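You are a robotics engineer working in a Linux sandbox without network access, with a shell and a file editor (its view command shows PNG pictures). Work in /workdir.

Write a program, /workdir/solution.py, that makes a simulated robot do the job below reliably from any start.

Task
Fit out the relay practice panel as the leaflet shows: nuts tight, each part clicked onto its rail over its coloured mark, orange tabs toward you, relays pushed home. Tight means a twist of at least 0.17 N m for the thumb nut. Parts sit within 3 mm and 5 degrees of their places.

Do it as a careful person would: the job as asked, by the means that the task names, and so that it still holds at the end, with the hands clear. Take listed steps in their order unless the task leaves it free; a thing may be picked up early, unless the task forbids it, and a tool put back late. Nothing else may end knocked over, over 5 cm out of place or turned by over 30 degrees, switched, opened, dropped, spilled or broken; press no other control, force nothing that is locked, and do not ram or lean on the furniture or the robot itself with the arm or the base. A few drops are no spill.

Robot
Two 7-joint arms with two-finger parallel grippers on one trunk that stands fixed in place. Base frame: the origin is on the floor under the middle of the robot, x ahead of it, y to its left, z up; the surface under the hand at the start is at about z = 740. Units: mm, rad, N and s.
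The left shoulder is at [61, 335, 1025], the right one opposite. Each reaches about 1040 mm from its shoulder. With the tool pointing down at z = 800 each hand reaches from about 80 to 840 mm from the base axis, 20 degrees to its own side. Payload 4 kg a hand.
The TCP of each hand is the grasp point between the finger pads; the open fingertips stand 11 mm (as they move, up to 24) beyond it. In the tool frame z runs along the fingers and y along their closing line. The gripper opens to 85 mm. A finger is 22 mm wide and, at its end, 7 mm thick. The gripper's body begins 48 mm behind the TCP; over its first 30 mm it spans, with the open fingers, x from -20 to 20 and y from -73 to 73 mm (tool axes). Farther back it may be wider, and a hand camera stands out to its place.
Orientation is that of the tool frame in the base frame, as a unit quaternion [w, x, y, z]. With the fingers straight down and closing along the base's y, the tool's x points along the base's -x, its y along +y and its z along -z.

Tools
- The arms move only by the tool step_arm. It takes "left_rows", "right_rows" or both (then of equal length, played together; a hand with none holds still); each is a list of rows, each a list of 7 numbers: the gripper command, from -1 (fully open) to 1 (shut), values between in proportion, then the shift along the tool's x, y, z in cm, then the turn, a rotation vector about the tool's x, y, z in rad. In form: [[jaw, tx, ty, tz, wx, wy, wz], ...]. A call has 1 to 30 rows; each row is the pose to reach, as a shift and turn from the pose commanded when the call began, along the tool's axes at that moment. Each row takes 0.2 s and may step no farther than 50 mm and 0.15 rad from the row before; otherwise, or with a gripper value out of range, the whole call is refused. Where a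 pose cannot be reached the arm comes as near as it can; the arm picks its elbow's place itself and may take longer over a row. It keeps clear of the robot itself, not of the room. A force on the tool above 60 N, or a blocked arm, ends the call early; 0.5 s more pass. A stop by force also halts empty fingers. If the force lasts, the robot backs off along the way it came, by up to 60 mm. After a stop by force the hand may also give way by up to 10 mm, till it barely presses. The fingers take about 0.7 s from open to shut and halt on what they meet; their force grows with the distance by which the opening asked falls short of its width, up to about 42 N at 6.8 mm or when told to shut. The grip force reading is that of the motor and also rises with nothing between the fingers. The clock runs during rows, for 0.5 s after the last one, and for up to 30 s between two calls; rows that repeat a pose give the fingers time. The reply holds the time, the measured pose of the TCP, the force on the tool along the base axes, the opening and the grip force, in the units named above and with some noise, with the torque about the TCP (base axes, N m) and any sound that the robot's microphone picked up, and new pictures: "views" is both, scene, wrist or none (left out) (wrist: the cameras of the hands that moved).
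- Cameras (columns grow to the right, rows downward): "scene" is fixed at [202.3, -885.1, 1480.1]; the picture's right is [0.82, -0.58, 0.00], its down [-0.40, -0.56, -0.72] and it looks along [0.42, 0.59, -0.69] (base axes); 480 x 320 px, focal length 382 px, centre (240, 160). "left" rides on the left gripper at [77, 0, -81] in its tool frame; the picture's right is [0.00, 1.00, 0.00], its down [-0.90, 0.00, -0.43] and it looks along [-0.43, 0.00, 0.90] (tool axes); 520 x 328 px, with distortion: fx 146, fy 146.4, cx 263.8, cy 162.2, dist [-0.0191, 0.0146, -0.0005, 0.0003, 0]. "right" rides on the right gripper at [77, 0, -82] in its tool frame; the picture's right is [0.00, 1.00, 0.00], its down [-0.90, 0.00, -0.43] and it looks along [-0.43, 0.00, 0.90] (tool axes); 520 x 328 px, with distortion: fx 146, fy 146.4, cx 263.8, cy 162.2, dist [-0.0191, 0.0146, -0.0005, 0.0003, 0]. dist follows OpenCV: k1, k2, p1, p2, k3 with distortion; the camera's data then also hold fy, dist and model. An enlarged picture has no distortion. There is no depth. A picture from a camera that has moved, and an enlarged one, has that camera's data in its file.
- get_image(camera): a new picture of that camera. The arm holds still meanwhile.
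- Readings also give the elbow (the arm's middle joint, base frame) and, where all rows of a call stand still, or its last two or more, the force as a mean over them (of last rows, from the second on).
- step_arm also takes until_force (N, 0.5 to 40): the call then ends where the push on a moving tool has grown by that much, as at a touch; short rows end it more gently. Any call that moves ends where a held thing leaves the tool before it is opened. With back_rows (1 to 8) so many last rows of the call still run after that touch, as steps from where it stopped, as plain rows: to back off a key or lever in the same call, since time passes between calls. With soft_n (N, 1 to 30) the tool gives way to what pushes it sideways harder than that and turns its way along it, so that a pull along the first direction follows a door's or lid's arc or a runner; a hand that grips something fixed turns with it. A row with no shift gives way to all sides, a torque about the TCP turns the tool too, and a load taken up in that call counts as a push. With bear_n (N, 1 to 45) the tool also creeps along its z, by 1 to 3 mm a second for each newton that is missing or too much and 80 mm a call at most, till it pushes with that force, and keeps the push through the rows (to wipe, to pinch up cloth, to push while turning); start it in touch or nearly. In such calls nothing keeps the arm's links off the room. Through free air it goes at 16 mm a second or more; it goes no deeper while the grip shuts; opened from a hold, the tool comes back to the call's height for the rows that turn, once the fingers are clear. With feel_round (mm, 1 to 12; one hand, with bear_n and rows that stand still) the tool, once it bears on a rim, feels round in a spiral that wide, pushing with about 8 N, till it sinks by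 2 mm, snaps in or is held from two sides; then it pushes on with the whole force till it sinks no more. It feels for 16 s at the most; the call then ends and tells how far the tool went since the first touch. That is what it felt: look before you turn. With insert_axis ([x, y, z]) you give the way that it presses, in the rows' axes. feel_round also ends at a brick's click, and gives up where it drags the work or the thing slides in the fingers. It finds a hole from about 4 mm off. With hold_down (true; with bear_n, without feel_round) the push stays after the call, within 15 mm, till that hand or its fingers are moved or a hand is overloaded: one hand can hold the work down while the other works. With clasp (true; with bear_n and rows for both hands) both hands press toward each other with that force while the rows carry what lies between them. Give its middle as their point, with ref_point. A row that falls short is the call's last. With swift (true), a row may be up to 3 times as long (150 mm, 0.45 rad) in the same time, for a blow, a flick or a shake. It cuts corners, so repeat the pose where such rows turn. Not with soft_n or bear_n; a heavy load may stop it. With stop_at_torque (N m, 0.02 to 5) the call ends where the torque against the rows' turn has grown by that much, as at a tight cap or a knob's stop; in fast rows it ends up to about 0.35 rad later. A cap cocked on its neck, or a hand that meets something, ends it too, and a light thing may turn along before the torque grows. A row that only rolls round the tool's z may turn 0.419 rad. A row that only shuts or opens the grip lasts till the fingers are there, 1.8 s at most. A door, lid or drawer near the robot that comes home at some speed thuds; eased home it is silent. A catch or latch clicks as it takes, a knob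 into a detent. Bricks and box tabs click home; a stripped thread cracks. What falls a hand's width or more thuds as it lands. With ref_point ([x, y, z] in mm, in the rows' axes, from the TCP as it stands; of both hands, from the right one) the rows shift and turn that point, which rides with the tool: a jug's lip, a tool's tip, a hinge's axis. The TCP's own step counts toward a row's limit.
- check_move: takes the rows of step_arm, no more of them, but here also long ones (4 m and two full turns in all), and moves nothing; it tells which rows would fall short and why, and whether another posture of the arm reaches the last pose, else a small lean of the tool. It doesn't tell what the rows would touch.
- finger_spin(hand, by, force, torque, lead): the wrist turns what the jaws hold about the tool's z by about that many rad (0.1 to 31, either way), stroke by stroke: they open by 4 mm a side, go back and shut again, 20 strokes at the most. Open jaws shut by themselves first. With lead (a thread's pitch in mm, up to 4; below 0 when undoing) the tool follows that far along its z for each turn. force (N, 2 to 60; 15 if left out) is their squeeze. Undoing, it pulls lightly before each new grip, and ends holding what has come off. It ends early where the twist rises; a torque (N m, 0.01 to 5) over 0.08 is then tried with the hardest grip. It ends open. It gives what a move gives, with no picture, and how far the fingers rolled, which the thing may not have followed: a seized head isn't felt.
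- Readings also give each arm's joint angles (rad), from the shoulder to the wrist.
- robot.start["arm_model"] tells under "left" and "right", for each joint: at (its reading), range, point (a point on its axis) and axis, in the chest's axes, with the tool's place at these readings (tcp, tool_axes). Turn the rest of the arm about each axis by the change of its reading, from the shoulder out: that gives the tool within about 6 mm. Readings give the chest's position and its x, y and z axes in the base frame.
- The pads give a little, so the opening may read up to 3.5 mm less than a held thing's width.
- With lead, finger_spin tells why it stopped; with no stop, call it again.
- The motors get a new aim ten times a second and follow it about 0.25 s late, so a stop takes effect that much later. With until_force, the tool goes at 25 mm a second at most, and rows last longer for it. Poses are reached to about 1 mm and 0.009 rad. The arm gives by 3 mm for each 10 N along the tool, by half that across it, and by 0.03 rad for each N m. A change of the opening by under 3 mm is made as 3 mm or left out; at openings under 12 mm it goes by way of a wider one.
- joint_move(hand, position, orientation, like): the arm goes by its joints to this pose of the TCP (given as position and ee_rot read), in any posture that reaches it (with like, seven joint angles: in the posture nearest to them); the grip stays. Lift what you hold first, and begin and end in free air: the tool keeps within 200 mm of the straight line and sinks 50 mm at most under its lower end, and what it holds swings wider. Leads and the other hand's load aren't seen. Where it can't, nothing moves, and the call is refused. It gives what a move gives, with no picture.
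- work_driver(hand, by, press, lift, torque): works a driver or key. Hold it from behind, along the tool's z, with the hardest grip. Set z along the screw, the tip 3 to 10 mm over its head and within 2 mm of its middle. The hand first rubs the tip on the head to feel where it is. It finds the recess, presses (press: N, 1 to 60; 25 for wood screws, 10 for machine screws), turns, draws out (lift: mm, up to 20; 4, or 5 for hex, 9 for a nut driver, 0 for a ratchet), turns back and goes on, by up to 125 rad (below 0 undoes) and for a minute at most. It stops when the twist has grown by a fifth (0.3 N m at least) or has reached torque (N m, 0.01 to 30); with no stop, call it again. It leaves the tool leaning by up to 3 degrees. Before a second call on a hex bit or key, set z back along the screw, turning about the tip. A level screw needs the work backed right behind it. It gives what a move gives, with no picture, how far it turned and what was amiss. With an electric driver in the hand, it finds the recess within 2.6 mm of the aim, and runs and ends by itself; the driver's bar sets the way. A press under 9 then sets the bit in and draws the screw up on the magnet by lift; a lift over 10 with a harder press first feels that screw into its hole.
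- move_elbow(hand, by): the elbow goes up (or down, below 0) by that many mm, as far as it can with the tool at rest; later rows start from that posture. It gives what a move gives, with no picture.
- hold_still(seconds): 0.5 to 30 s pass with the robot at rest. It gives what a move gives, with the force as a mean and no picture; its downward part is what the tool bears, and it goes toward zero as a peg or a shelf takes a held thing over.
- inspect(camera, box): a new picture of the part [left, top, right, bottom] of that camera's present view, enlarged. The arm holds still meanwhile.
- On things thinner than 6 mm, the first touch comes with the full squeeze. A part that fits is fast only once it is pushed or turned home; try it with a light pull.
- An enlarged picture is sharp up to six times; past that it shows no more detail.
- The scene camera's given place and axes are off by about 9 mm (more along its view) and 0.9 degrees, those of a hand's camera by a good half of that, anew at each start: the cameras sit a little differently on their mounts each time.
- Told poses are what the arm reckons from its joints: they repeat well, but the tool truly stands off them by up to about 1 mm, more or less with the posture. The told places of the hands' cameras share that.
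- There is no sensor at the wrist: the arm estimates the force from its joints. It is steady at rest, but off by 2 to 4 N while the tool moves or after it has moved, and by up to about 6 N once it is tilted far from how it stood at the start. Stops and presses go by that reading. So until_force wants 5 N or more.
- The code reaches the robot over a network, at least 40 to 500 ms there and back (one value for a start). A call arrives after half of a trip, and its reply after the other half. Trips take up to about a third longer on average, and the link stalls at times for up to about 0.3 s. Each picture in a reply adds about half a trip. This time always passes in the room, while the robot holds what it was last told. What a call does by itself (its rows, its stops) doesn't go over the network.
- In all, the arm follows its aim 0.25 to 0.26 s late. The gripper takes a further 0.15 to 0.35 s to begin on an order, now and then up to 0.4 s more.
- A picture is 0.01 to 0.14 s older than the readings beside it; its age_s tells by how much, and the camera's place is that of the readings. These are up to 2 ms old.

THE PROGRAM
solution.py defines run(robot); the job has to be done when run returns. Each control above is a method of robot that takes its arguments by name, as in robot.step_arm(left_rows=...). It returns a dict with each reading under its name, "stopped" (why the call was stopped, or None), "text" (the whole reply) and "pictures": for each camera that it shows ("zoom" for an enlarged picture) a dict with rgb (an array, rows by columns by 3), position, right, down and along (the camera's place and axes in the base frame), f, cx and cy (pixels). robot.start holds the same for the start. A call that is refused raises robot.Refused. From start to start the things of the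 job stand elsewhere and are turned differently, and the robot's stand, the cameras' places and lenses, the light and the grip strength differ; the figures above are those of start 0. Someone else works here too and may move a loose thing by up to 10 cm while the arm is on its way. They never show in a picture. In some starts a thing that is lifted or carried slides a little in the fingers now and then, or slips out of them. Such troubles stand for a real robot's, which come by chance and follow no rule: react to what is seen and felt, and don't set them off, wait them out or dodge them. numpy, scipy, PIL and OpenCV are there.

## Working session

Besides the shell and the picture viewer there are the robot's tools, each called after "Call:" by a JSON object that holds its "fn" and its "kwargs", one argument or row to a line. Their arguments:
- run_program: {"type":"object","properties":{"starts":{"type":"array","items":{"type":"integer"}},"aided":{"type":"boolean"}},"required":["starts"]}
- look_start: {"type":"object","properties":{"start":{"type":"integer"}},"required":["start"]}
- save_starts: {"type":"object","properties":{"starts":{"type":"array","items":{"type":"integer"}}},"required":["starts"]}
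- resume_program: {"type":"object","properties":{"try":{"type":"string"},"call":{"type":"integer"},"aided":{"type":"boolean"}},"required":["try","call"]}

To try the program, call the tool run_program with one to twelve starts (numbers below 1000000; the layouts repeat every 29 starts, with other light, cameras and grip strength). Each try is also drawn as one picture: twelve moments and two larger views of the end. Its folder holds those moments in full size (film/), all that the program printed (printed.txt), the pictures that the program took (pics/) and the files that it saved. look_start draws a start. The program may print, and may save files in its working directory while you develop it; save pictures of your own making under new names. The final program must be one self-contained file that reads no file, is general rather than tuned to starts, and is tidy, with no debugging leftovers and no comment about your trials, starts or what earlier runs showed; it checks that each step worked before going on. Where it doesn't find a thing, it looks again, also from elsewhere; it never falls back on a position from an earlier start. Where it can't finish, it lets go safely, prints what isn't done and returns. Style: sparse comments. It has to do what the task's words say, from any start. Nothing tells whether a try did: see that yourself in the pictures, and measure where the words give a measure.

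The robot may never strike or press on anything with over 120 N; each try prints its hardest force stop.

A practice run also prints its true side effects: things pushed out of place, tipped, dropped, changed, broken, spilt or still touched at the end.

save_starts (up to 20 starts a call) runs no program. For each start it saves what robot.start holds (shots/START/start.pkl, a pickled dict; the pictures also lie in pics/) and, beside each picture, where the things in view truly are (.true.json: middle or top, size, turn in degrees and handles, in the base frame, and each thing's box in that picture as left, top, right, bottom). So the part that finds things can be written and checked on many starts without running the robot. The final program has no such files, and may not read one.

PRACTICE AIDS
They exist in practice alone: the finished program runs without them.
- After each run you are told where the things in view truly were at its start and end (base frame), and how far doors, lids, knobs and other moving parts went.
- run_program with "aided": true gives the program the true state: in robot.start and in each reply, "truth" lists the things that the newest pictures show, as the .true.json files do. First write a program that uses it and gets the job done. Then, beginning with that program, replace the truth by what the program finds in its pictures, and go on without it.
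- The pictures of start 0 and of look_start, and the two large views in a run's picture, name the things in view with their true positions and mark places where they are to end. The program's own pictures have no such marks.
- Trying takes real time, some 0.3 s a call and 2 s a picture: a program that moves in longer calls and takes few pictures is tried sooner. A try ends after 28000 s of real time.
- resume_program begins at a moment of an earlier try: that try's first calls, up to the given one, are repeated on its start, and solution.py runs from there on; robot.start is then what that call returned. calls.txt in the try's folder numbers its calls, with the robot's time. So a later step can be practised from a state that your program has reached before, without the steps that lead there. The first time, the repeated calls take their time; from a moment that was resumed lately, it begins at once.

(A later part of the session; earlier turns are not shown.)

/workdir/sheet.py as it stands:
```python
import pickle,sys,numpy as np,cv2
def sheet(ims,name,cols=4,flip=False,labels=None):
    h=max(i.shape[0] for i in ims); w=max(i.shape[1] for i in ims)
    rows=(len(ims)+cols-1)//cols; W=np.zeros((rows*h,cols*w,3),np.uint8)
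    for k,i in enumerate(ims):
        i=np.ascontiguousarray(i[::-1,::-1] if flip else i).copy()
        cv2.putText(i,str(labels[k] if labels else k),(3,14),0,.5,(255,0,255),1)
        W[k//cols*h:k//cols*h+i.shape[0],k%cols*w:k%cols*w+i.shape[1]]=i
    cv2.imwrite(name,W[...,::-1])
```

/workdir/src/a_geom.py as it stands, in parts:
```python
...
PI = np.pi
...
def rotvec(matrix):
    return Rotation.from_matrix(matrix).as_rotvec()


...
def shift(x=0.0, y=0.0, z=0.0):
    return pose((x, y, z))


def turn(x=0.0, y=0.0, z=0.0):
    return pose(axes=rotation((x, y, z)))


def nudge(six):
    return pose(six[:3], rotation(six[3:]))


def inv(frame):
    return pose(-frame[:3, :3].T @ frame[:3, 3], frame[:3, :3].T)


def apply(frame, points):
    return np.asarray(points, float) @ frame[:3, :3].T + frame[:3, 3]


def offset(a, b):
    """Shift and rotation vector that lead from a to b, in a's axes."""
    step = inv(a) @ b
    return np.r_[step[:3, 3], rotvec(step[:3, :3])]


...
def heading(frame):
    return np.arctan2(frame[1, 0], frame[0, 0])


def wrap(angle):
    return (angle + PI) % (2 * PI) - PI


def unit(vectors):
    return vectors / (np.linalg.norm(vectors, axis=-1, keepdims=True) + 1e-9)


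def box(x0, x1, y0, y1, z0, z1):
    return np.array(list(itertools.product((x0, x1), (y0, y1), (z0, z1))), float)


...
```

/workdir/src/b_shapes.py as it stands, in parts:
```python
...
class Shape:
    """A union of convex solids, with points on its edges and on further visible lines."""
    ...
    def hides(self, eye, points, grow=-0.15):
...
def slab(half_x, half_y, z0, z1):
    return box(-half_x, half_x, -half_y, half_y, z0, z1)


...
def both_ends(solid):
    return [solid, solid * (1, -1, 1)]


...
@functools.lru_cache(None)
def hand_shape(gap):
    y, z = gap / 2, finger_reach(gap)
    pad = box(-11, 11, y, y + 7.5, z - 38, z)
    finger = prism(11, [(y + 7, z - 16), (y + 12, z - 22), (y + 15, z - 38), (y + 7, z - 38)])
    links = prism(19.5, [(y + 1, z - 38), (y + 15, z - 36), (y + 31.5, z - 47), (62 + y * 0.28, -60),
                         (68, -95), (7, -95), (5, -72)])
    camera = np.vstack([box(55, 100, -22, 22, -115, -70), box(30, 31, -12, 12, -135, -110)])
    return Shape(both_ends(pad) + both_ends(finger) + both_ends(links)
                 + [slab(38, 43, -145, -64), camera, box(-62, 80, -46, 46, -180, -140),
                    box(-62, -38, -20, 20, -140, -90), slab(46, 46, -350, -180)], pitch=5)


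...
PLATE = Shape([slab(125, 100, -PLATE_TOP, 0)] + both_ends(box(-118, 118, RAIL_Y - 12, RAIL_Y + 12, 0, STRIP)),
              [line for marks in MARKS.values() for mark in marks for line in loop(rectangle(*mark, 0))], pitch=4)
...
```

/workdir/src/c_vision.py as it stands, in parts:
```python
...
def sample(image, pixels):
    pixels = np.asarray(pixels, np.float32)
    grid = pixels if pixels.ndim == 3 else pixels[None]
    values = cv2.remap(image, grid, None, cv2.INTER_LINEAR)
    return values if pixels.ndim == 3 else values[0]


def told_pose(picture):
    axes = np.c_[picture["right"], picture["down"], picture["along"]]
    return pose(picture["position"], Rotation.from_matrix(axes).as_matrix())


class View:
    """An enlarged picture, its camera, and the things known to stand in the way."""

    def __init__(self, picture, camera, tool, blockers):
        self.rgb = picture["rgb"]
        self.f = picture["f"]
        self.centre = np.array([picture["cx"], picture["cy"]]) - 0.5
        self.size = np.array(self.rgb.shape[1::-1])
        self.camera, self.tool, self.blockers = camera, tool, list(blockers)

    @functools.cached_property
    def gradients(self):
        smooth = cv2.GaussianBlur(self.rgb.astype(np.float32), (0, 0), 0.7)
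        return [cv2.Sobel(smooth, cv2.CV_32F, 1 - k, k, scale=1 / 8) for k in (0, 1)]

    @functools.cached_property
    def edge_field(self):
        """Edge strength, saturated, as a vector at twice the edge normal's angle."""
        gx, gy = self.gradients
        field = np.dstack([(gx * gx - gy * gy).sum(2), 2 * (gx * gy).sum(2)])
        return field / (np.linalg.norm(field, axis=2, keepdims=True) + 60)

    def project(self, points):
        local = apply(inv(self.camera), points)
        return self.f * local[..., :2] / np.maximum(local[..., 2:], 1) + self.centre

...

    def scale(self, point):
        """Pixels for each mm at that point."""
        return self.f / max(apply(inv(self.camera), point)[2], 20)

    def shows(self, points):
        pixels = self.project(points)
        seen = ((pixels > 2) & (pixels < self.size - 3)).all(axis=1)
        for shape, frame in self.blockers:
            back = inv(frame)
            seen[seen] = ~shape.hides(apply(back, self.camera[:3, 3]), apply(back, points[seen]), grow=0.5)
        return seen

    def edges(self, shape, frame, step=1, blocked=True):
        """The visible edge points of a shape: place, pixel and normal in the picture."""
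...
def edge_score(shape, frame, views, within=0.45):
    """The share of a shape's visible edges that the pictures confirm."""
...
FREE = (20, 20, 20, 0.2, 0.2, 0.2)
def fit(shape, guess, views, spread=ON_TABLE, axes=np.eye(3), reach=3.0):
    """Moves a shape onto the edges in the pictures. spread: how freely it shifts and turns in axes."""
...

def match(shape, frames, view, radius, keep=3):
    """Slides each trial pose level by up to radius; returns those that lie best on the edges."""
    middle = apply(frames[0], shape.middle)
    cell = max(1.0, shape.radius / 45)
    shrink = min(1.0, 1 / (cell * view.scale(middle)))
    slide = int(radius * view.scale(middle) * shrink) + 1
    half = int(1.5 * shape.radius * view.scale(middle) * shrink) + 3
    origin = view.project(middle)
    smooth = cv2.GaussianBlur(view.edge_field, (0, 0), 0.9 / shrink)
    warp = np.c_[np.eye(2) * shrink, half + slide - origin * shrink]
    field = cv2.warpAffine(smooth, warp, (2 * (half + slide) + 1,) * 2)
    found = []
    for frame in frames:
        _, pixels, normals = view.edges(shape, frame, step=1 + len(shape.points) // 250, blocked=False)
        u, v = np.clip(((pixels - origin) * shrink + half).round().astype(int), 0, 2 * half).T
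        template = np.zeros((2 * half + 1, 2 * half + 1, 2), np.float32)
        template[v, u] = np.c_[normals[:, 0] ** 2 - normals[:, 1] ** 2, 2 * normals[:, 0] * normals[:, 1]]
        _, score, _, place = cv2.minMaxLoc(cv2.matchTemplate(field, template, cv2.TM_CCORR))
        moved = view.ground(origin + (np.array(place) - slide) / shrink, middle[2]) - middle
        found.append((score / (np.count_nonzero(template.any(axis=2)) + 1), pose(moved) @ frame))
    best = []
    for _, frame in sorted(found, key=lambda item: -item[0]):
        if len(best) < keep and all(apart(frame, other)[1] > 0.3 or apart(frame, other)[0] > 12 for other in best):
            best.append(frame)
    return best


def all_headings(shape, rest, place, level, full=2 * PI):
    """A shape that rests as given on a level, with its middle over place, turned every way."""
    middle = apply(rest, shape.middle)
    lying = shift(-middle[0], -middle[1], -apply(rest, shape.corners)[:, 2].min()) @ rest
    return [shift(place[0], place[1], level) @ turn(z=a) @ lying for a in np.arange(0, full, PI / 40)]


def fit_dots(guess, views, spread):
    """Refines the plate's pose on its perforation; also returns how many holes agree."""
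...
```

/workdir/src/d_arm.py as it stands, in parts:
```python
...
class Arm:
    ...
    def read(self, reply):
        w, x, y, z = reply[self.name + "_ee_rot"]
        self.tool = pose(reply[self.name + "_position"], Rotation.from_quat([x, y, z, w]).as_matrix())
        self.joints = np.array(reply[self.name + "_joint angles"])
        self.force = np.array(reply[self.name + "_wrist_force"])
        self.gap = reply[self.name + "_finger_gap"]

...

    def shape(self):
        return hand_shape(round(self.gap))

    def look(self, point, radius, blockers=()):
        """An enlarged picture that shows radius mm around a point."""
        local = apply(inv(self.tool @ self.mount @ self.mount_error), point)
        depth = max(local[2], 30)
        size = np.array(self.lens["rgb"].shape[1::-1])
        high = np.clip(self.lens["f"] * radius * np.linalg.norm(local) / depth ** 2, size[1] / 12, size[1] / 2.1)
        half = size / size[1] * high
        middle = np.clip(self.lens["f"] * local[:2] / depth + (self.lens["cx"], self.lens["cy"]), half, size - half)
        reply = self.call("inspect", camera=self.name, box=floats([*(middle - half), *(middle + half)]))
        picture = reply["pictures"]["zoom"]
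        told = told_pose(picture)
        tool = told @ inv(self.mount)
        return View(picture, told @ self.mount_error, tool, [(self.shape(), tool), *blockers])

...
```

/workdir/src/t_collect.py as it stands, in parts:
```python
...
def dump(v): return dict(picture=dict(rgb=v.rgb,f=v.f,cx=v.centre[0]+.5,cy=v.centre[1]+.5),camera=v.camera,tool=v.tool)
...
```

Call:
{"fn": "run_program", "kwargs": {
  "starts": [0,1,2,6,9,13,20,26],
  "aided": true
}}

```text
start 0: the program ran to its end; ended at 117 s after 72 calls; force stops 0; side effects: none; picture: runs/008_start0/film.png
truly, at the start (base frame, mm): perforated plate middle [524.0, -74.0, 760.0], turned 12.0 degrees; mounting rail middle [597.0, 98.0, 760.0], turned -2.0 degrees; mounting rail middle [600.0, 167.0, 760.0], turned -2.0 degrees; thumb nut middle [516.0, 390.0, 749.0], turned 127.0 degrees; thumb nut middle [548.0, 307.0, 749.0], turned 28.0 degrees; thumb nut middle [699.0, 19.0, 749.0], turned -180.0 degrees; thumb nut middle [479.0, 271.0, 749.0], turned 16.0 degrees; wide black relay base middle [746.0, -584.0, 754.0], turned -25.0 degrees; narrow black relay base middle [743.0, -59.0, 751.0], turned -164.0 degrees; grey relay base middle [493.0, -503.0, 754.0], turned 59.0 degrees; blue relay base middle [443.0, -403.0, 751.0], turned 127.0 degrees; circuit breaker middle [664.0, 266.0, 778.0], turned -80.0 degrees; earth bar middle [691.0, 349.0, 748.0], turned -58.0 degrees; grey terminal block middle [471.0, -297.0, 746.0], turned 85.0 degrees; blue terminal block middle [823.0, -378.0, 746.0], turned -180.0 degrees; red terminal block middle [673.0, -307.0, 746.0], turned 82.0 degrees
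truly, at the end (base frame, mm): perforated plate middle [524.0, -74.0, 760.0], turned 12.0 degrees; mounting rail middle [597.0, 98.0, 760.0], turned -2.0 degrees; mounting rail middle [600.0, 167.0, 760.0], turned -2.0 degrees; thumb nut middle [516.0, 390.0, 749.0], turned 127.0 degrees; thumb nut middle [548.0, 307.0, 749.0], turned 28.0 degrees; thumb nut middle [699.0, 19.0, 749.0], turned -180.0 degrees; thumb nut middle [479.0, 271.0, 749.0], turned 16.0 degrees; wide black relay base middle [746.0, -584.0, 754.0], turned -25.0 degrees; narrow black relay base middle [743.0, -59.0, 751.0], turned -164.0 degrees; grey relay base middle [493.0, -503.0, 754.0], turned 59.0 degrees; blue relay base middle [443.0, -403.0, 751.0], turned 127.0 degrees; circuit breaker middle [664.0, 266.0, 778.0], turned -80.0 degrees; earth bar middle [691.0, 349.0, 748.0], turned -58.0 degrees; grey terminal block middle [471.0, -297.0, 746.0], turned 85.0 degrees; blue terminal block middle [823.0, -378.0, 746.0], turned -180.0 degrees; red terminal block middle [673.0, -307.0, 746.0], turned 82.0 degrees
73.81794714927673

start 1: the program ran to its end; ended at 106 s after 72 calls; force stops 0; side effects: none; picture: runs/008_start1/film.png
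truly, at the start (base frame, mm): perforated plate middle [574.0, -39.0, 760.0], turned -89.0 degrees; mounting rail middle [603.0, 152.0, 760.0], turned -7.0 degrees; mounting rail middle [611.0, 222.0, 760.0], turned -7.0 degrees; thumb nut middle [434.0, 205.0, 749.0], turned -16.0 degrees; thumb nut middle [404.0, 334.0, 749.0], turned 103.0 degrees; thumb nut middle [482.0, 299.0, 749.0], turned -114.0 degrees; thumb nut middle [578.0, 472.0, 749.0], turned 159.0 degrees; wide black relay base middle [665.0, -552.0, 754.0], turned 128.0 degrees; narrow black relay base middle [500.0, -241.0, 751.0], turned 42.0 degrees; grey relay base middle [848.0, -448.0, 754.0], turned -160.0 degrees; blue relay base middle [446.0, -544.0, 751.0], turned 4.0 degrees; circuit breaker middle [713.0, 323.0, 778.0], turned -67.0 degrees; earth bar middle [587.0, 333.0, 748.0], turned -151.0 degrees; grey terminal block middle [672.0, -218.0, 746.0], turned 61.0 degrees; blue terminal block middle [407.0, -108.0, 746.0], turned 15.0 degrees; red terminal block middle [492.0, -406.0, 746.0], turned -77.0 degrees
truly, at the end (base frame, mm): perforated plate middle [574.0, -39.0, 760.0], turned -89.0 degrees; mounting rail middle [603.0, 152.0, 760.0], turned -7.0 degrees; mounting rail middle [611.0, 222.0, 760.0], turned -7.0 degrees; thumb nut middle [434.0, 205.0, 749.0], turned -16.0 degrees; thumb nut middle [404.0, 334.0, 749.0], turned 103.0 degrees; thumb nut middle [482.0, 299.0, 749.0], turned -114.0 degrees; thumb nut middle [578.0, 472.0, 749.0], turned 159.0 degrees; wide black relay base middle [665.0, -552.0, 754.0], turned 128.0 degrees; narrow black relay base middle [500.0, -241.0, 751.0], turned 42.0 degrees; grey relay base middle [848.0, -448.0, 754.0],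 turned -160.0 degrees; blue relay base middle [446.0, -544.0, 751.0], turned 4.0 degrees; circuit breaker middle [713.0, 323.0, 778.0], turned -67.0 degrees; earth bar middle [587.0, 333.0, 748.0], turned -151.0 degrees; grey terminal block middle [672.0, -218.0, 746.0], turned 61.0 degrees; blue terminal block middle [407.0, -108.0, 746.0], turned 15.0 degrees; red terminal block middle [492.0, -406.0, 746.0], turned -77.0 degrees
65.67175006866455

start 2: the program ran to its end; ended at 120 s after 72 calls; force stops 0; side effects: none; picture: runs/008_start2/film.png
truly, at the start (base frame, mm): perforated plate middle [572.0, 91.0, 760.0], turned 83.0 degrees; mounting rail middle [525.0, 290.0, 760.0], turned 0.0 degrees; mounting rail middle [525.0, 360.0, 760.0], turned 0.0 degrees; thumb nut middle [406.0, 204.0, 749.0], turned -56.0 degrees; thumb nut middle [448.0, 590.0, 749.0], turned 161.0 degrees; thumb nut middle [502.0, 472.0, 749.0], turned -159.0 degrees; thumb nut middle [610.0, 489.0, 749.0], turned -69.0 degrees; wide black relay base middle [398.0, -367.0, 754.0], turned -97.0 degrees; narrow black relay base middle [400.0, 75.0, 751.0], turned -131.0 degrees; grey relay base middle [480.0, -252.0, 754.0], turned -2.0 degrees; blue relay base middle [427.0, -143.0, 751.0], turned -21.0 degrees; circuit breaker middle [672.0, 424.0, 778.0], turned -118.0 degrees; earth bar middle [419.0, 517.0, 748.0], turned -87.0 degrees; grey terminal block middle [625.0, -232.0, 746.0], turned -16.0 degrees; blue terminal block middle [703.0, -265.0, 746.0], turned -31.0 degrees; red terminal block middle [811.0, -172.0, 746.0], turned -169.0 degrees
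truly, at the end (base frame, mm): perforated plate middle [572.0, 91.0, 760.0], turned 83.0 degrees; mounting rail middle [525.0, 290.0, 760.0], turned 0.0 degrees; mounting rail middle [525.0, 360.0, 760.0], turned 0.0 degrees; thumb nut middle [406.0, 204.0, 749.0], turned -56.0 degrees; thumb nut middle [448.0, 590.0, 749.0], turned 161.0 degrees; thumb nut middle [502.0, 472.0, 749.0], turned -159.0 degrees; thumb nut middle [610.0, 489.0, 749.0], turned -69.0 degrees; wide black relay base middle [398.0, -367.0, 754.0], turned -97.0 degrees; narrow black relay base middle [400.0, 75.0, 751.0], turned -131.0 degrees; grey relay base middle [480.0, -252.0, 754.0], turned -2.0 degrees; blue relay base middle [427.0, -143.0, 751.0], turned -21.0 degrees; circuit breaker middle [672.0, 424.0, 778.0], turned -118.0 degrees; earth bar middle [419.0, 517.0, 748.0], turned -87.0 degrees; grey terminal block middle [625.0, -232.0, 746.0], turned -16.0 degrees; blue terminal block middle [703.0, -265.0, 746.0], turned -31.0 degrees; red terminal block middle [811.0, -172.0, 746.0], turned -169.0 degrees
72.23127102851868

start 6: the program ran to its end; ended at 101 s after 69 calls; force stops 0; side effects: none; picture: runs/008_start6/film.png
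truly, at the start (base frame, mm): perforated plate middle [630.0, -101.0, 760.0], turned -87.0 degrees; mounting rail middle [635.0, 91.0, 760.0], turned -2.0 degrees; mounting rail middle [637.0, 161.0, 760.0], turned -2.0 degrees; thumb nut middle [797.0, 84.0, 749.0], turned -72.0 degrees; thumb nut middle [608.0, 443.0, 749.0], turned 48.0 degrees; thumb nut middle [505.0, 246.0, 749.0], turned 10.0 degrees; thumb nut middle [490.0, 13.0, 749.0], turned -11.0 degrees; wide black relay base middle [479.0, -192.0, 754.0], turned 17.0 degrees; narrow black relay base middle [519.0, -280.0, 754.0], turned -102.0 degrees; grey relay base middle [649.0, -579.0, 754.0], turned -146.0 degrees; blue relay base middle [538.0, -338.0, 754.0], turned -74.0 degrees; circuit breaker middle [649.0, 284.0, 778.0], turned -60.0 degrees; earth bar middle [743.0, 282.0, 748.0], turned -137.0 degrees; grey terminal block middle [743.0, -288.0, 746.0], turned -57.0 degrees; blue terminal block middle [790.0, -367.0, 746.0], turned -113.0 degrees; red terminal block middle [566.0, -441.0, 746.0], turned 131.0 degrees
truly, at the end (base frame, mm): perforated plate middle [630.0, -101.0, 760.0], turned -87.0 degrees; mounting rail middle [635.0, 91.0, 760.0], turned -2.0 degrees; mounting rail middle [637.0, 161.0, 760.0], turned -2.0 degrees; thumb nut middle [797.0, 84.0, 749.0], turned -72.0 degrees; thumb nut middle [608.0, 443.0, 749.0], turned 48.0 degrees; thumb nut middle [505.0, 246.0, 749.0], turned 10.0 degrees; thumb nut middle [490.0, 13.0, 749.0], turned -11.0 degrees; wide black relay base middle [479.0, -192.0, 754.0], turned 17.0 degrees; narrow black relay base middle [519.0, -280.0, 754.0], turned -102.0 degrees; grey relay base middle [649.0, -579.0, 754.0], turned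 -146.0 degrees; blue relay base middle [538.0, -338.0, 754.0], turned -74.0 degrees; circuit breaker middle [649.0, 284.0, 778.0], turned -60.0 degrees; earth bar middle [743.0, 282.0, 748.0], turned -137.0 degrees; grey terminal block middle [743.0, -288.0, 746.0], turned -57.0 degrees; blue terminal block middle [790.0, -367.0, 746.0], turned -113.0 degrees; red terminal block middle [566.0, -441.0, 746.0], turned 131.0 degrees
no ik left [717.34693375 -83.13874891 906.61998078]
62.57895016670227

start 9: the program ran to its end; ended at 109 s after 72 calls; force stops 0; side effects: none; picture: runs/008_start9/film.png
truly, at the start (base frame, mm): perforated plate middle [430.0, 74.0, 760.0], turned -169.0 degrees; mounting rail middle [417.0, 250.0, 760.0], turned -2.0 degrees; mounting rail middle [420.0, 320.0, 760.0], turned -2.0 degrees; thumb nut middle [590.0, 530.0, 749.0], turned -153.0 degrees; thumb nut middle [361.0, 478.0, 749.0], turned -18.0 degrees; thumb nut middle [246.0, 137.0, 749.0], turned -119.0 degrees; thumb nut middle [398.0, 409.0, 749.0], turned -50.0 degrees; wide black relay base middle [312.0, -248.0, 754.0], turned 171.0 degrees; narrow black relay base middle [349.0, -130.0, 751.0], turned 65.0 degrees; grey relay base middle [425.0, -457.0, 754.0], turned -179.0 degrees; blue relay base middle [251.0, -253.0, 751.0], turned 14.0 degrees; circuit breaker middle [483.0, 391.0, 778.0], turned -95.0 degrees; earth bar middle [583.0, 260.0, 748.0], turned 172.0 degrees; grey terminal block middle [703.0, -314.0, 746.0], turned -128.0 degrees; blue terminal block middle [258.0, -137.0, 746.0], turned 65.0 degrees; red terminal block middle [590.0, -214.0, 746.0], turned -52.0 degrees
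truly, at the end (base frame, mm): perforated plate middle [430.0, 74.0, 760.0], turned -169.0 degrees; mounting rail middle [417.0, 250.0, 760.0], turned -2.0 degrees; mounting rail middle [420.0, 320.0, 760.0], turned -2.0 degrees; thumb nut middle [590.0, 530.0, 749.0], turned -153.0 degrees; thumb nut middle [361.0, 478.0, 749.0], turned -18.0 degrees; thumb nut middle [246.0, 137.0, 749.0], turned -119.0 degrees; thumb nut middle [398.0, 409.0, 749.0], turned -50.0 degrees; wide black relay base middle [312.0, -248.0, 754.0], turned 171.0 degrees; narrow black relay base middle [349.0, -130.0, 751.0], turned 65.0 degrees; grey relay base middle [425.0, -457.0, 754.0], turned -179.0 degrees; blue relay base middle [251.0, -253.0, 751.0], turned 14.0 degrees; circuit breaker middle [483.0, 391.0, 778.0], turned -95.0 degrees; earth bar middle [583.0, 260.0, 748.0], turned 172.0 degrees; grey terminal block middle [703.0, -314.0, 746.0], turned -128.0 degrees; blue terminal block middle [258.0, -137.0, 746.0], turned 65.0 degrees; red terminal block middle [590.0, -214.0, 746.0], turned -52.0 degrees
68.3010323047638

start 13: the program ran to its end; ended at 118 s after 72 calls; force stops 0; side effects: none; picture: runs/008_start13/film.png
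truly, at the start (base frame, mm): perforated plate middle [606.0, 34.0, 760.0], turned 3.0 degrees; mounting rail middle [579.0, 245.0, 760.0], turned -3.0 degrees; mounting rail middle [583.0, 315.0, 760.0], turned -3.0 degrees; thumb nut middle [419.0, 331.0, 749.0], turned -6.0 degrees; thumb nut middle [432.0, 379.0, 749.0], turned -53.0 degrees; thumb nut middle [733.0, 215.0, 749.0], turned 177.0 degrees; thumb nut middle [441.0, 160.0, 749.0], turned -50.0 degrees; wide black relay base middle [503.0, -126.0, 754.0], turned 121.0 degrees; narrow black relay base middle [409.0, -88.0, 751.0], turned -32.0 degrees; grey relay base middle [429.0, -402.0, 754.0], turned 78.0 degrees; blue relay base middle [479.0, -210.0, 754.0], turned -88.0 degrees; circuit breaker middle [742.0, 391.0, 778.0], turned -122.0 degrees; earth bar middle [495.0, 451.0, 748.0], turned 119.0 degrees; grey terminal block middle [605.0, -431.0, 746.0], turned -17.0 degrees; blue terminal block middle [470.0, -277.0, 746.0], turned -176.0 degrees; red terminal block middle [842.0, -225.0, 746.0], turned -80.0 degrees
truly, at the end (base frame, mm): perforated plate middle [606.0, 34.0, 760.0], turned 3.0 degrees; mounting rail middle [579.0, 245.0, 760.0], turned -3.0 degrees; mounting rail middle [583.0, 315.0, 760.0], turned -3.0 degrees; thumb nut middle [419.0, 331.0, 749.0], turned -6.0 degrees; thumb nut middle [432.0, 379.0, 749.0], turned -53.0 degrees; thumb nut middle [733.0, 215.0, 749.0], turned 177.0 degrees; thumb nut middle [441.0, 160.0, 749.0], turned -50.0 degrees; wide black relay base middle [503.0, -126.0, 754.0], turned 121.0 degrees; narrow black relay base middle [409.0, -88.0, 751.0], turned -32.0 degrees; grey relay base middle [429.0, -402.0, 754.0], turned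 78.0 degrees; blue relay base middle [479.0, -210.0, 754.0], turned -88.0 degrees; circuit breaker middle [742.0, 391.0, 778.0], turned -122.0 degrees; earth bar middle [495.0, 451.0, 748.0], turned 119.0 degrees; grey terminal block middle [605.0, -431.0, 746.0], turned -17.0 degrees; blue terminal block middle [470.0, -277.0, 746.0], turned -176.0 degrees; red terminal block middle [842.0, -225.0, 746.0], turned -80.0 degrees
69.55342984199524

start 20: the program ran to its end; ended at 81 s after 66 calls; force stops 0; side effects: none; picture: runs/008_start20/film.png
truly, at the start (base frame, mm): perforated plate middle [669.0, -40.0, 760.0], turned 89.0 degrees; mounting rail middle [623.0, 143.0, 760.0], turned -3.0 degrees; mounting rail middle [627.0, 213.0, 760.0], turned -3.0 degrees; thumb nut middle [502.0, 376.0, 749.0], turned 22.0 degrees; thumb nut middle [818.0, 307.0, 749.0], turned 42.0 degrees; thumb nut middle [678.0, 408.0, 749.0], turned 96.0 degrees; thumb nut middle [477.0, 279.0, 749.0], turned 83.0 degrees; wide black relay base middle [660.0, -571.0, 754.0], turned -123.0 degrees; narrow black relay base middle [495.0, 1.0, 751.0], turned -144.0 degrees; grey relay base middle [508.0, -309.0, 754.0], turned 78.0 degrees; blue relay base middle [769.0, -550.0, 751.0], turned -17.0 degrees; circuit breaker middle [717.0, 300.0, 778.0], turned -115.0 degrees; earth bar middle [582.0, 321.0, 748.0], turned 161.0 degrees; grey terminal block middle [500.0, -415.0, 746.0], turned -166.0 degrees; blue terminal block middle [738.0, -303.0, 746.0], turned -173.0 degrees; red terminal block middle [821.0, -400.0, 746.0], turned 133.0 degrees
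truly, at the end (base frame, mm): perforated plate middle [669.0, -40.0, 760.0], turned 89.0 degrees; mounting rail middle [623.0, 143.0, 760.0], turned -3.0 degrees; mounting rail middle [627.0, 213.0, 760.0], turned -3.0 degrees; thumb nut middle [502.0, 376.0, 749.0], turned 22.0 degrees; thumb nut middle [818.0, 307.0, 749.0], turned 42.0 degrees; thumb nut middle [678.0, 408.0, 749.0], turned 96.0 degrees; thumb nut middle [477.0, 279.0, 749.0], turned 83.0 degrees; wide black relay base middle [660.0, -571.0, 754.0], turned -123.0 degrees; narrow black relay base middle [495.0, 1.0, 751.0], turned -144.0 degrees; grey relay base middle [508.0, -309.0, 754.0], turned 78.0 degrees; blue relay base middle [769.0, -550.0, 751.0], turned -17.0 degrees; circuit breaker middle [717.0, 300.0, 778.0], turned -115.0 degrees; earth bar middle [582.0, 321.0, 748.0], turned 161.0 degrees; grey terminal block middle [500.0, -415.0, 746.0], turned -166.0 degrees; blue terminal block middle [738.0, -303.0, 746.0], turned -173.0 degrees; red terminal block middle [821.0, -400.0, 746.0], turned 133.0 degrees
no ik left [756.1586465  -22.01630542 906.39783483]
no ik right [753.83011852 -57.27411962 906.68520606]
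50.69017195701599

start 26: the program ran to its end; ended at 111 s after 72 calls; force stops 0; side effects: none; picture: runs/008_start26/film.png
truly, at the start (base frame, mm): perforated plate middle [361.0, 52.0, 760.0], turned 92.0 degrees; mounting rail middle [434.0, 262.0, 760.0], turned 1.0 degrees; mounting rail middle [434.0, 332.0, 760.0], turned 1.0 degrees; thumb nut middle [592.0, 331.0, 749.0], turned -104.0 degrees; thumb nut middle [604.0, 481.0, 749.0], turned -22.0 degrees; thumb nut middle [346.0, 469.0, 749.0], turned -161.0 degrees; thumb nut middle [264.0, 374.0, 749.0], turned -83.0 degrees; wide black relay base middle [294.0, -286.0, 754.0], turned -83.0 degrees; narrow black relay base middle [302.0, -185.0, 751.0], turned -134.0 degrees; grey relay base middle [581.0, -102.0, 754.0], turned 63.0 degrees; blue relay base middle [571.0, -217.0, 751.0], turned -180.0 degrees; circuit breaker middle [576.0, 419.0, 778.0], turned -76.0 degrees; earth bar middle [454.0, 448.0, 748.0], turned 118.0 degrees; grey terminal block middle [653.0, -215.0, 746.0], turned 179.0 degrees; blue terminal block middle [517.0, 133.0, 746.0], turned -150.0 degrees; red terminal block middle [448.0, -443.0, 746.0], turned -96.0 degrees
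truly, at the end (base frame, mm): perforated plate middle [361.0, 52.0, 760.0], turned 92.0 degrees; mounting rail middle [434.0, 262.0, 760.0], turned 1.0 degrees; mounting rail middle [434.0, 332.0, 760.0], turned 1.0 degrees; thumb nut middle [592.0, 331.0, 749.0], turned -104.0 degrees; thumb nut middle [604.0, 481.0, 749.0], turned -22.0 degrees; thumb nut middle [346.0, 469.0, 749.0], turned -161.0 degrees; thumb nut middle [264.0, 374.0, 749.0], turned -83.0 degrees; wide black relay base middle [294.0, -286.0, 754.0], turned -83.0 degrees; narrow black relay base middle [302.0, -185.0, 751.0], turned -134.0 degrees; grey relay base middle [581.0, -102.0, 754.0], turned 63.0 degrees; blue relay base middle [571.0, -217.0, 751.0], turned -180.0 degrees; circuit breaker middle [576.0, 419.0, 778.0], turned -76.0 degrees; earth bar middle [454.0, 448.0, 748.0], turned 118.0 degrees; grey terminal block middle [653.0, -215.0, 746.0], turned 179.0 degrees; blue terminal block middle [517.0, 133.0, 746.0], turned -150.0 degrees; red terminal block middle [448.0, -443.0, 746.0], turned -96.0 degrees
65.90250444412231
```

```bash
cd /workdir; ls runs
```

```text
002_start0
004_start0
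005_start0
006_start0
007_start0
008_start0
008_start1
008_start13
008_start2
008_start20
008_start26
008_start6
008_start9
```

```bash
cd /workdir
cat > off.py <<'E'
import pickle,time,glob,sys
exec(''.join(open(f).read() for f in sorted(glob.glob('/workdir/src/[a-h]_*.py'))))
from sheet import sheet
np.set_printoptions(precision=2,suppress=True,linewidth=200)
def load(d): return View(d['picture'],d['camera'],d['tool'],[(hand_shape(round(d.get('gap',85))),d['tool'])])
def draw(v,items,im=None,k=1):
    im=cv2.resize(v.rgb,None,fx=k,fy=k,interpolation=cv2.INTER_CUBIC) if im is None else im
    for s,T in items:
        for u in v.edges(s,T)[1]: cv2.circle(im,tuple(((u+.5)*k-.5).round().astype(int)),0,(0,255,0),-1)
    return im
E
cat > g4.py <<'E'
exec(open('off.py').read())
ims=[]
for s in (1,9,13,26):
    D=pickle.load(open(f'runs/008_start{s}/data.pkl','rb')); V=[load(d) for n,d in D['survey']]
    X,Y=np.meshgrid(np.arange(1000,150,-1.5),np.arange(720,-720,-1.5),indexing='ij'); P=np.dstack([X,Y,X*0+740])
    out=np.zeros(P.shape,np.uint8); best=np.full(X.shape,1e9)
    for v in V:
        uv=v.project(P); d=(abs(uv-v.size/2)/(v.size/2)).max(2); k=(d<best)&(d<1); out[k]=sample(v.rgb,uv)[k]; best[k]=d[k]
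    ims.append(out)
    if s==1:
        for n,d in D['cal']: m=inv(d['read'])@d['camera']; print(n,m[:3,3],rotvec(m[:3,:3])*100)
sheet(ims,'v/a.png',cols=2)
E
python3 g4.py
```

```text
left [ 78.01  -0.08 -80.68] [-34.95 -34.74 154.27]
left [ 77.86  -0.53 -81.34] [-35.04 -34.62 154.3 ]
left [ 77.98  -0.08 -81.2 ] [-35.07 -34.86 154.17]
left [ 77.7   -0.03 -81.  ] [-34.95 -35.05 154.28]
left [ 77.75  -0.48 -80.9 ] [-34.91 -35.1  154.25]
right [ 75.35  -0.22 -81.47] [-34.67 -34.6  154.3 ]
right [ 75.6   -0.02 -81.67] [-34.81 -34.8  154.51]
right [ 75.48  -0.32 -81.35] [-34.58 -34.94 154.27]
right [ 75.56  -0.09 -81.54] [-34.64 -35.01 154.43]
right [ 75.62  -0.08 -81.37] [-34.89 -35.04 154.21]
```

View /workdir/v/a.png

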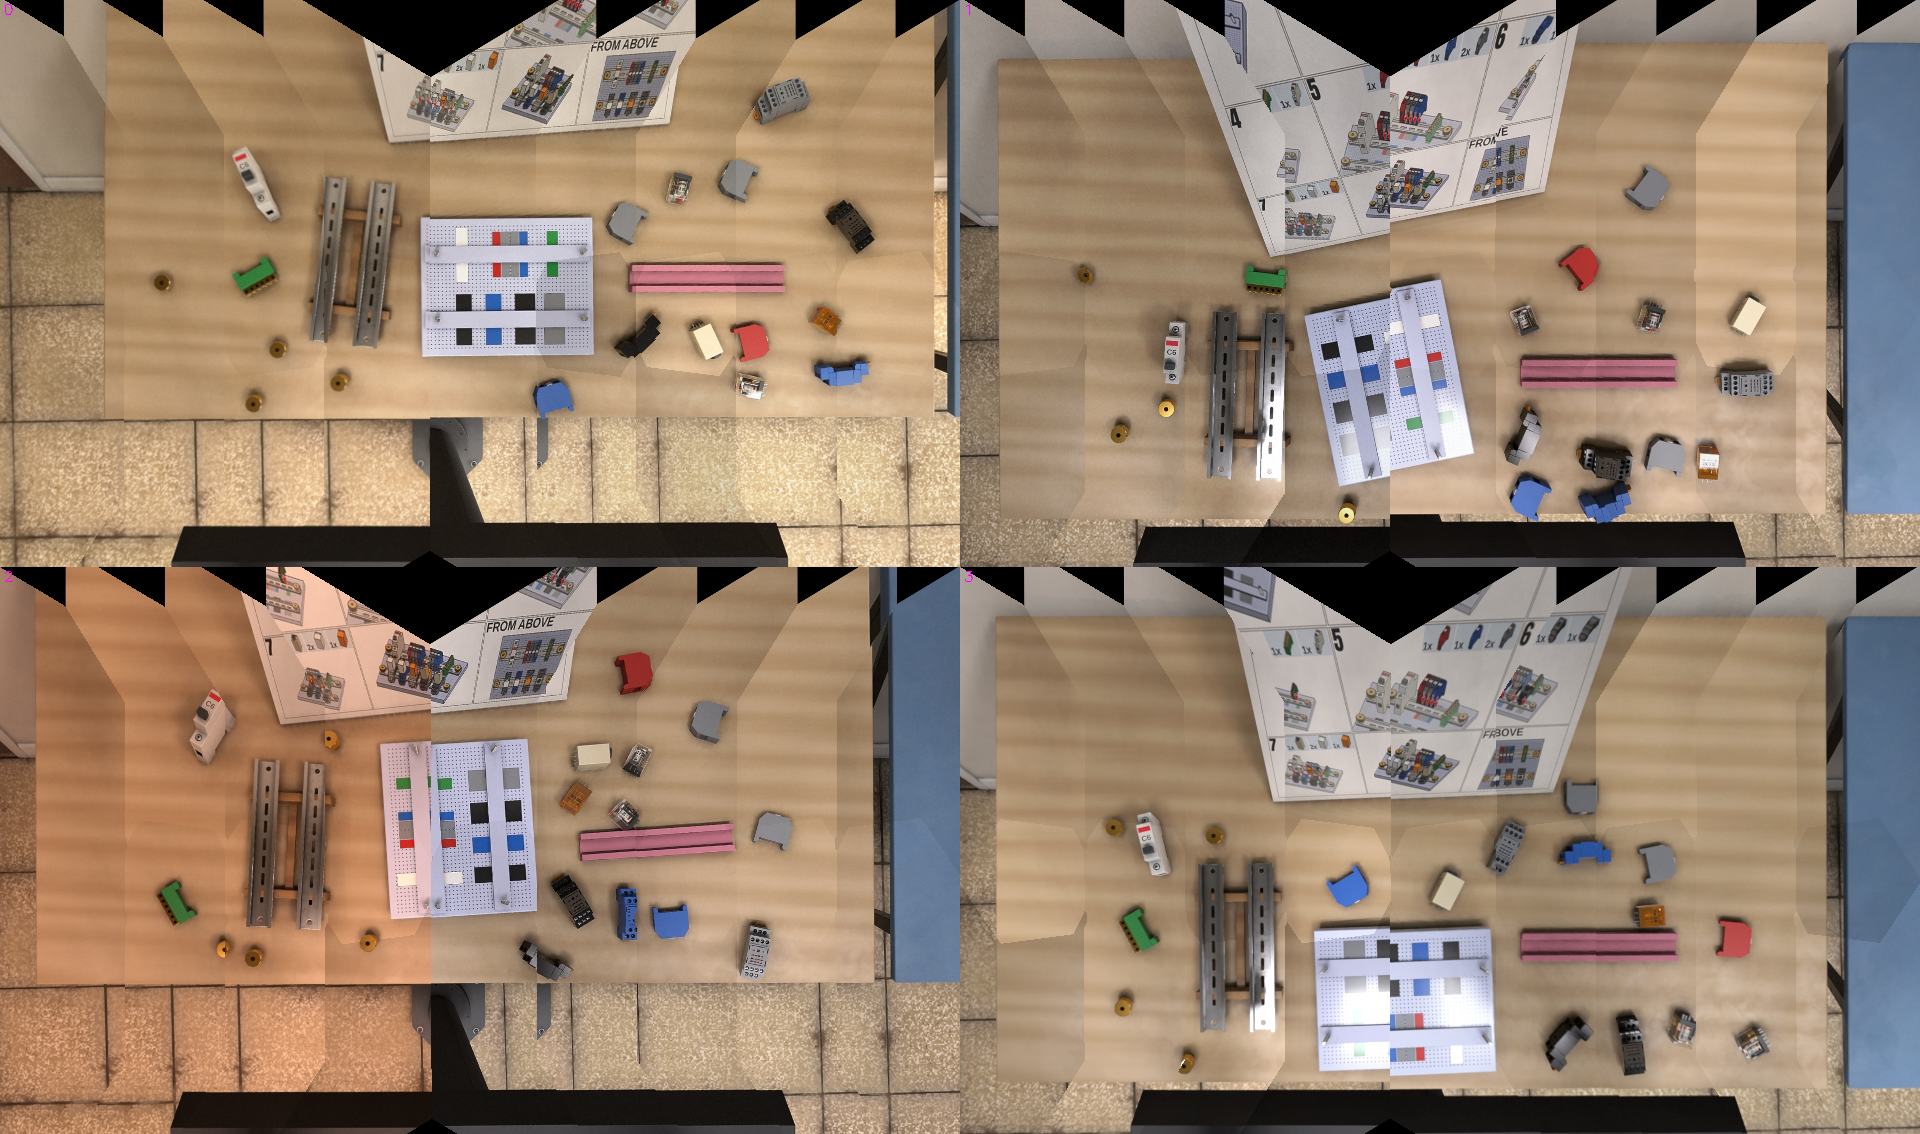

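```bash
cd /workdir
cat >> src/c_vision.py <<'E'


def search_plate(view, place, level, radius):
    trials = match(PLATE, all_headings(PLATE, np.eye(4), place, level), view, radius, keep=2)
    trials += [frame @ turn(z=PI) for frame in trials]
    return max((fit(PLATE, frame, [view], (20, 20, 5, 0.01, 0.01, 0.2), reach=5) for frame in trials),
               key=lambda result: result[1])


def sight_plate(view, guess):
    """The plate's pose as one uncalibrated picture shows it, or None."""
    trials = [guess @ turn(z=a) @ shift(z=z) for a in (-0.03, 0, 0.03) for z in (-8, 0, 8)]
    frame, _ = fit(PLATE, match(PLATE, trials, view, 25)[0], [view], FREE, reach=4)
    frame, holes = fit_dots(frame, [view], FREE)
    return frame if holes > 150 and edge_score(PLATE, frame, [view], 0.8) > 0.4 else None


def solve_mount(sightings):
    """The error of a camera's mount and the plate's pose, from (told camera pose, plate pose as seen)."""
    first = sightings[0][1]

    def misses(x):
        return np.concatenate([offset(first @ nudge(x[6:]), camera @ nudge(x[:6]) @ inv(camera) @ plate)
                               * (1, 1, 1, 200, 200, 200) for camera, plate in sightings]
                              + [x[:6] * (0.015, 0.015, 0.015, 8, 8, 8)])

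    result = least_squares(misses, np.zeros(12), loss="soft_l1", f_scale=0.3)
    return nudge(result.x[:6]), first @ nudge(result.x[6:]), abs(result.fun[:-6]).max()
E
cat > g5.py <<'E'
exec(open('off.py').read())
for s in (0,1,2,6,9,13,20,26):
    D=pickle.load(open(f'runs/008_start{s}/data.pkl','rb')); tr=D['truth'][0]; cal={}
    for n,d in D['wide']:
        t=time.time(); T,sc=search_plate(load(d),(530,0),740,250); t1=time.time()-t
        S=[(c['camera'],sight_plate(load(c),T)) for m,c in D['cal'] if m==n]; k=len(S); S=[x for x in S if x[1] is not None]
        E,P,res=solve_mount(S); cal[n]=E; cal[n+'_plate']=P
        print(s,n[0],'%.2f'%sc,len(S),k,E[:3,3],P[:3,3]-tr['centre'],'%.2f'%np.degrees(wrap(heading(P)-np.radians(tr['yaw']))),'%.2f'%res,'%.1f %.1f'%(t1,time.time()-t))
    pickle.dump(cal,open(f'runs/cal{s}.pkl','wb'))
E
python3 g5.py
```

```text
Traceback (most recent call last):
  File "/workdir/g5.py", line 7, in <module>
    E,P,res=solve_mount(S); cal[n]=E; cal[n+'_plate']=P
            ~~~~~~~~~~~^^^
  File "<string>", line 478, in solve_mount
IndexError: list index out of range
```

```bash
cd /workdir; cat > g6.py <<'E'
exec(open('off.py').read())
D=pickle.load(open(f'runs/008_start0/data.pkl','rb')); n,d=D['wide'][0]; v=load(d)
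T,sc=search_plate(v,(530,0),740,250); print(T[:3,3],heading(T),sc)
ims=[draw(v,[(PLATE,T)])]
for k in (0,1):
  v=load(D['cal'][k][1]); trials = [T @ turn(z=a) @ shift(z=z) for a in (-0.03, 0, 0.03) for z in (-8, 0, 8)]
  m=match(PLATE, trials, v, 25)[0]; f,sc=fit(PLATE,m,[v],FREE,reach=4); g,h=fit_dots(f,[v],FREE); print(m[:3,3],f[:3,3],sc,g[:3,3],h,edge_score(PLATE,g,[v],.8))
  ims.append(draw(v,[(PLATE,f)]))
sheet(ims,'v/a.png',cols=3)
E
python3 g6.py
```

```text
[526.56 -21.1  760.  ] -2.984513020910304 0.0
[519.61  -4.74 752.  ] [519.61  -4.74 752.  ] 0.0 [519.61  -4.74 752.  ] 0 0.0
[523.04  -3.59 752.  ] [523.04  -3.59 752.  ] 0.0 [523.04  -3.59 752.  ] 0 0.0
```

View /workdir/v/a.png

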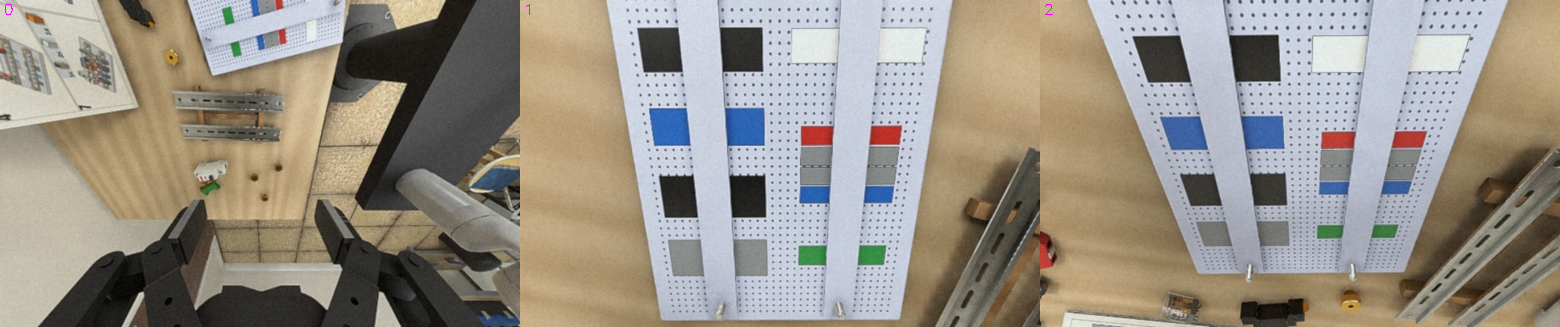

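```bash
cd /workdir; python3 - <<'E'
import re
p='src/b_shapes.py'; s=open(p).read()
s=s.replace('''def hand_shape(gap):
    y, z''','''def gripper_shape(gap):
    y, z''').replace('''    camera = np.vstack([box(55, 100, -22, 22, -115, -70), box(30, 31, -12, 12, -135, -110)])
    return Shape(both_ends(pad) + both_ends(finger) + both_ends(links)
                 + [slab(38, 43, -145, -64), camera, box(-62, 80, -46, 46, -180, -140),
                    box(-62, -38, -20, 20, -140, -90), slab(46, 46, -350, -180)], pitch=5)
''','''    return Shape(both_ends(pad) + both_ends(finger) + both_ends(links), pitch=4)


def hand(gap, tool):
    return [(gripper_shape(round(gap)), tool), (PALM, tool), (WRIST, tool)]


PALM = Shape([slab(38, 43, -145, -64)], pitch=5)
WRIST = Shape([np.vstack([box(55, 100, -22, 22, -115, -70), box(30, 31, -12, 12, -135, -110)]),
               box(-62, 80, -46, 46, -180, -140), box(-62, -38, -20, 20, -140, -90), slab(46, 46, -350, -180)], pitch=6)
''').replace('pitch=6)\n\n\nFOOT','pitch=6)\n\nFOOT')
open(p,'w').write(s)
p='src/d_arm.py'; s=open(p).read()
s=s.replace('''    def shape(self):
        return hand_shape(round(self.gap))

''','').replace('[(self.shape(), tool), *blockers]','[*hand(self.gap, tool)[:2], *blockers]')
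open(p,'w').write(s)
p='off.py'; s=open(p).read()
s=s.replace("[(hand_shape(round(d.get('gap',85))),d['tool'])]","hand(d.get('gap',85),d['tool'])[:2]"); open(p,'w').write(s)
p='src/c_vision.py'; s=open(p).read()
a=s.index('    @functools.cached_property\n    def gradients'); b=s.index('    def project(')
s=s[:a]+'''    @functools.cached_property
    def gradients(self):
        return gradients(self.rgb)

'''+s[b:]
s=s.replace('''def told_pose(''','''def gradients(image):
    smooth = cv2.GaussianBlur(image.astype(np.float32), (0, 0), 0.7)
    return [cv2.Sobel(smooth, cv2.CV_32F, 1 - k, k, scale=1 / 8) for k in (0, 1)]


def told_pose(''')
s=s.replace('''    def scale(self, point):''','''    def flatten(self, points, z):
        """Where points appear on the level z."""
        eye = self.camera[:3, 3]
        return (eye + (points - eye) * (z - eye[2]) / (points[..., 2:] - eye[2]))[..., :2]

    def covers(self, pixels):
        return ((pixels > 2) & (pixels < self.size - 3)).all(axis=-1)

    def scale(self, point):''').replace('''        pixels = self.project(points)
        seen = ((pixels > 2) & (pixels < self.size - 3)).all(axis=1)
''','''        seen = self.covers(self.project(points))
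''')
a=s.index('def match('); b=s.index('    best = []\n')
s=s[:a]+'''def edge_field(view, middle, half, cell):
    """Edges seen from above on a grid round middle, as vectors at twice the angle of their normal."""
    steps = (np.arange(4 * half + 2) - 2 * half - 0.5) * cell / 2
    pixels = view.project(middle + np.dstack(np.broadcast_arrays(steps[None], steps[:, None], 0)))
    gx, gy = gradients(sample(view.rgb, pixels))
    field = np.dstack([(gx * gx - gy * gy).sum(2), 2 * (gx * gy).sum(2)])
    field /= np.linalg.norm(field, axis=2, keepdims=True) + 50
    field *= cv2.erode(view.covers(pixels).astype(np.uint8), np.ones((5, 5)))[..., None]
    return cv2.resize(cv2.GaussianBlur(field, (0, 0), 1.6), (2 * half + 1,) * 2, interpolation=cv2.INTER_AREA)


def match(shape, frames, view, radius, keep=3):
    """Slides each trial pose level by up to radius; returns those that lie best on the edges."""
    middle = apply(frames[0], shape.middle)
    middle[2] = (middle[2] + 2 * apply(frames[0], shape.corners)[:, 2].max()) / 3
    cell = max(1.0, shape.radius / 60)
    slide, half = int(radius / cell) + 1, int(1.4 * shape.radius / cell) + 3
    field = edge_field(view, middle, half + slide, cell)
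    step = 1 + len(shape.points) // 300
    points, tangents = shape.points[::step], shape.tangents[::step]
    found = []
    for frame in frames:
        seen = ~shape.hides(apply(inv(frame), view.camera[:3, 3]), points)
        flat = view.flatten(apply(frame, points[seen]), middle[2])
        run = unit(view.flatten(apply(frame, (points + tangents)[seen]), middle[2]) - flat)
        u, v = np.clip(((flat - middle[:2]) / cell + half).round().astype(int), 0, 2 * half).T
        template = np.zeros((2 * half + 1, 2 * half + 1, 2), np.float32)
        template[v, u] = np.c_[run[:, 1] ** 2 - run[:, 0] ** 2, -2 * run[:, 0] * run[:, 1]]
        _, score, _, place = cv2.minMaxLoc(cv2.matchTemplate(field, template, cv2.TM_CCORR))
        moved = shift(*(np.array(place) - slide) * cell)
        found.append((score / (np.count_nonzero(template.any(axis=2)) + 1), moved @ frame))
'''+s[b:]
open(p,'w').write(s)
E
sed -i "s/for n,d in D\['wide'\]:/for n,d in [(n,D['survey'][-3 if tr['centre'][0]<450 else -2][1]) for n in ('left','right')]:/" g5.py; python3 g5.py
```

```text
0 l 0.63 5 5 [-0.01  1.69 -5.73] [-0.04  0.16  0.28] -0.21 0.38 0.9 1.5
0 r 0.63 5 5 [-5.64  1.28 -7.44] [ 0.42  0.59 -0.06] -0.14 0.65 0.8 1.5
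1 l 0.70 5 5 [-2.05  0.14 -5.35] [-1.13  0.11  0.2 ] -0.35 0.37 0.8 1.5
1 r 0.70 5 5 [ 4.57  3.24 -9.79] [-0.57  0.47  0.18] -0.43 0.47 0.8 1.5
2 l 0.75 5 5 [ 2.3   6.88 -3.11] [-0.9  -0.01  0.16] -0.10 0.62 0.8 1.6
2 r 0.75 5 5 [  4.62  -0.07 -10.92] [-0.18 -0.64 -0.2 ] -0.31 0.32 0.8 1.5
6 l 0.67 4 4 [ 0.2   5.06 -3.07] [-0.62  1.54 -0.4 ] -0.30 0.25 0.8 1.3
6 r 0.67 5 5 [-6.56 -6.73 -6.62] [ 0.22  1.41 -0.58] -0.38 0.59 0.8 1.5
9 l 0.71 5 5 [-2.37 -0.94 -5.69] [-0.58  0.75  0.37] 0.24 0.32 0.8 1.5
9 r 0.71 5 5 [-6.22  0.81  5.06] [0.31 0.34 0.1 ] 0.17 0.55 0.8 1.4
13 l 0.64 5 5 [ 0.75 -2.08 -3.33] [-0.35  0.26 -0.06] 0.42 0.34 0.8 1.4
13 r 0.64 5 5 [ -0.89  -4.74 -11.26] [-0.45  0.33  0.35] 0.50 0.41 0.8 1.5
20 l 0.58 4 4 [ -2.86  -0.19 -13.95] [-0.15  0.14  0.03] -0.35 0.36 0.9 1.5
20 r 0.58 4 4 [ 0.44 -2.3   1.91] [ 0.55 -0.63 -0.22] -0.39 0.44 0.8 1.3
26 l 0.65 5 5 [ 1.54 -3.18 -2.  ] [ 0.86 -0.29 -0.96] 0.11 0.56 0.8 1.4
26 r 0.65 5 5 [1.28 0.69 6.54] [ 0.34  0.16 -0.29] -0.02 0.59 0.8 1.5
```

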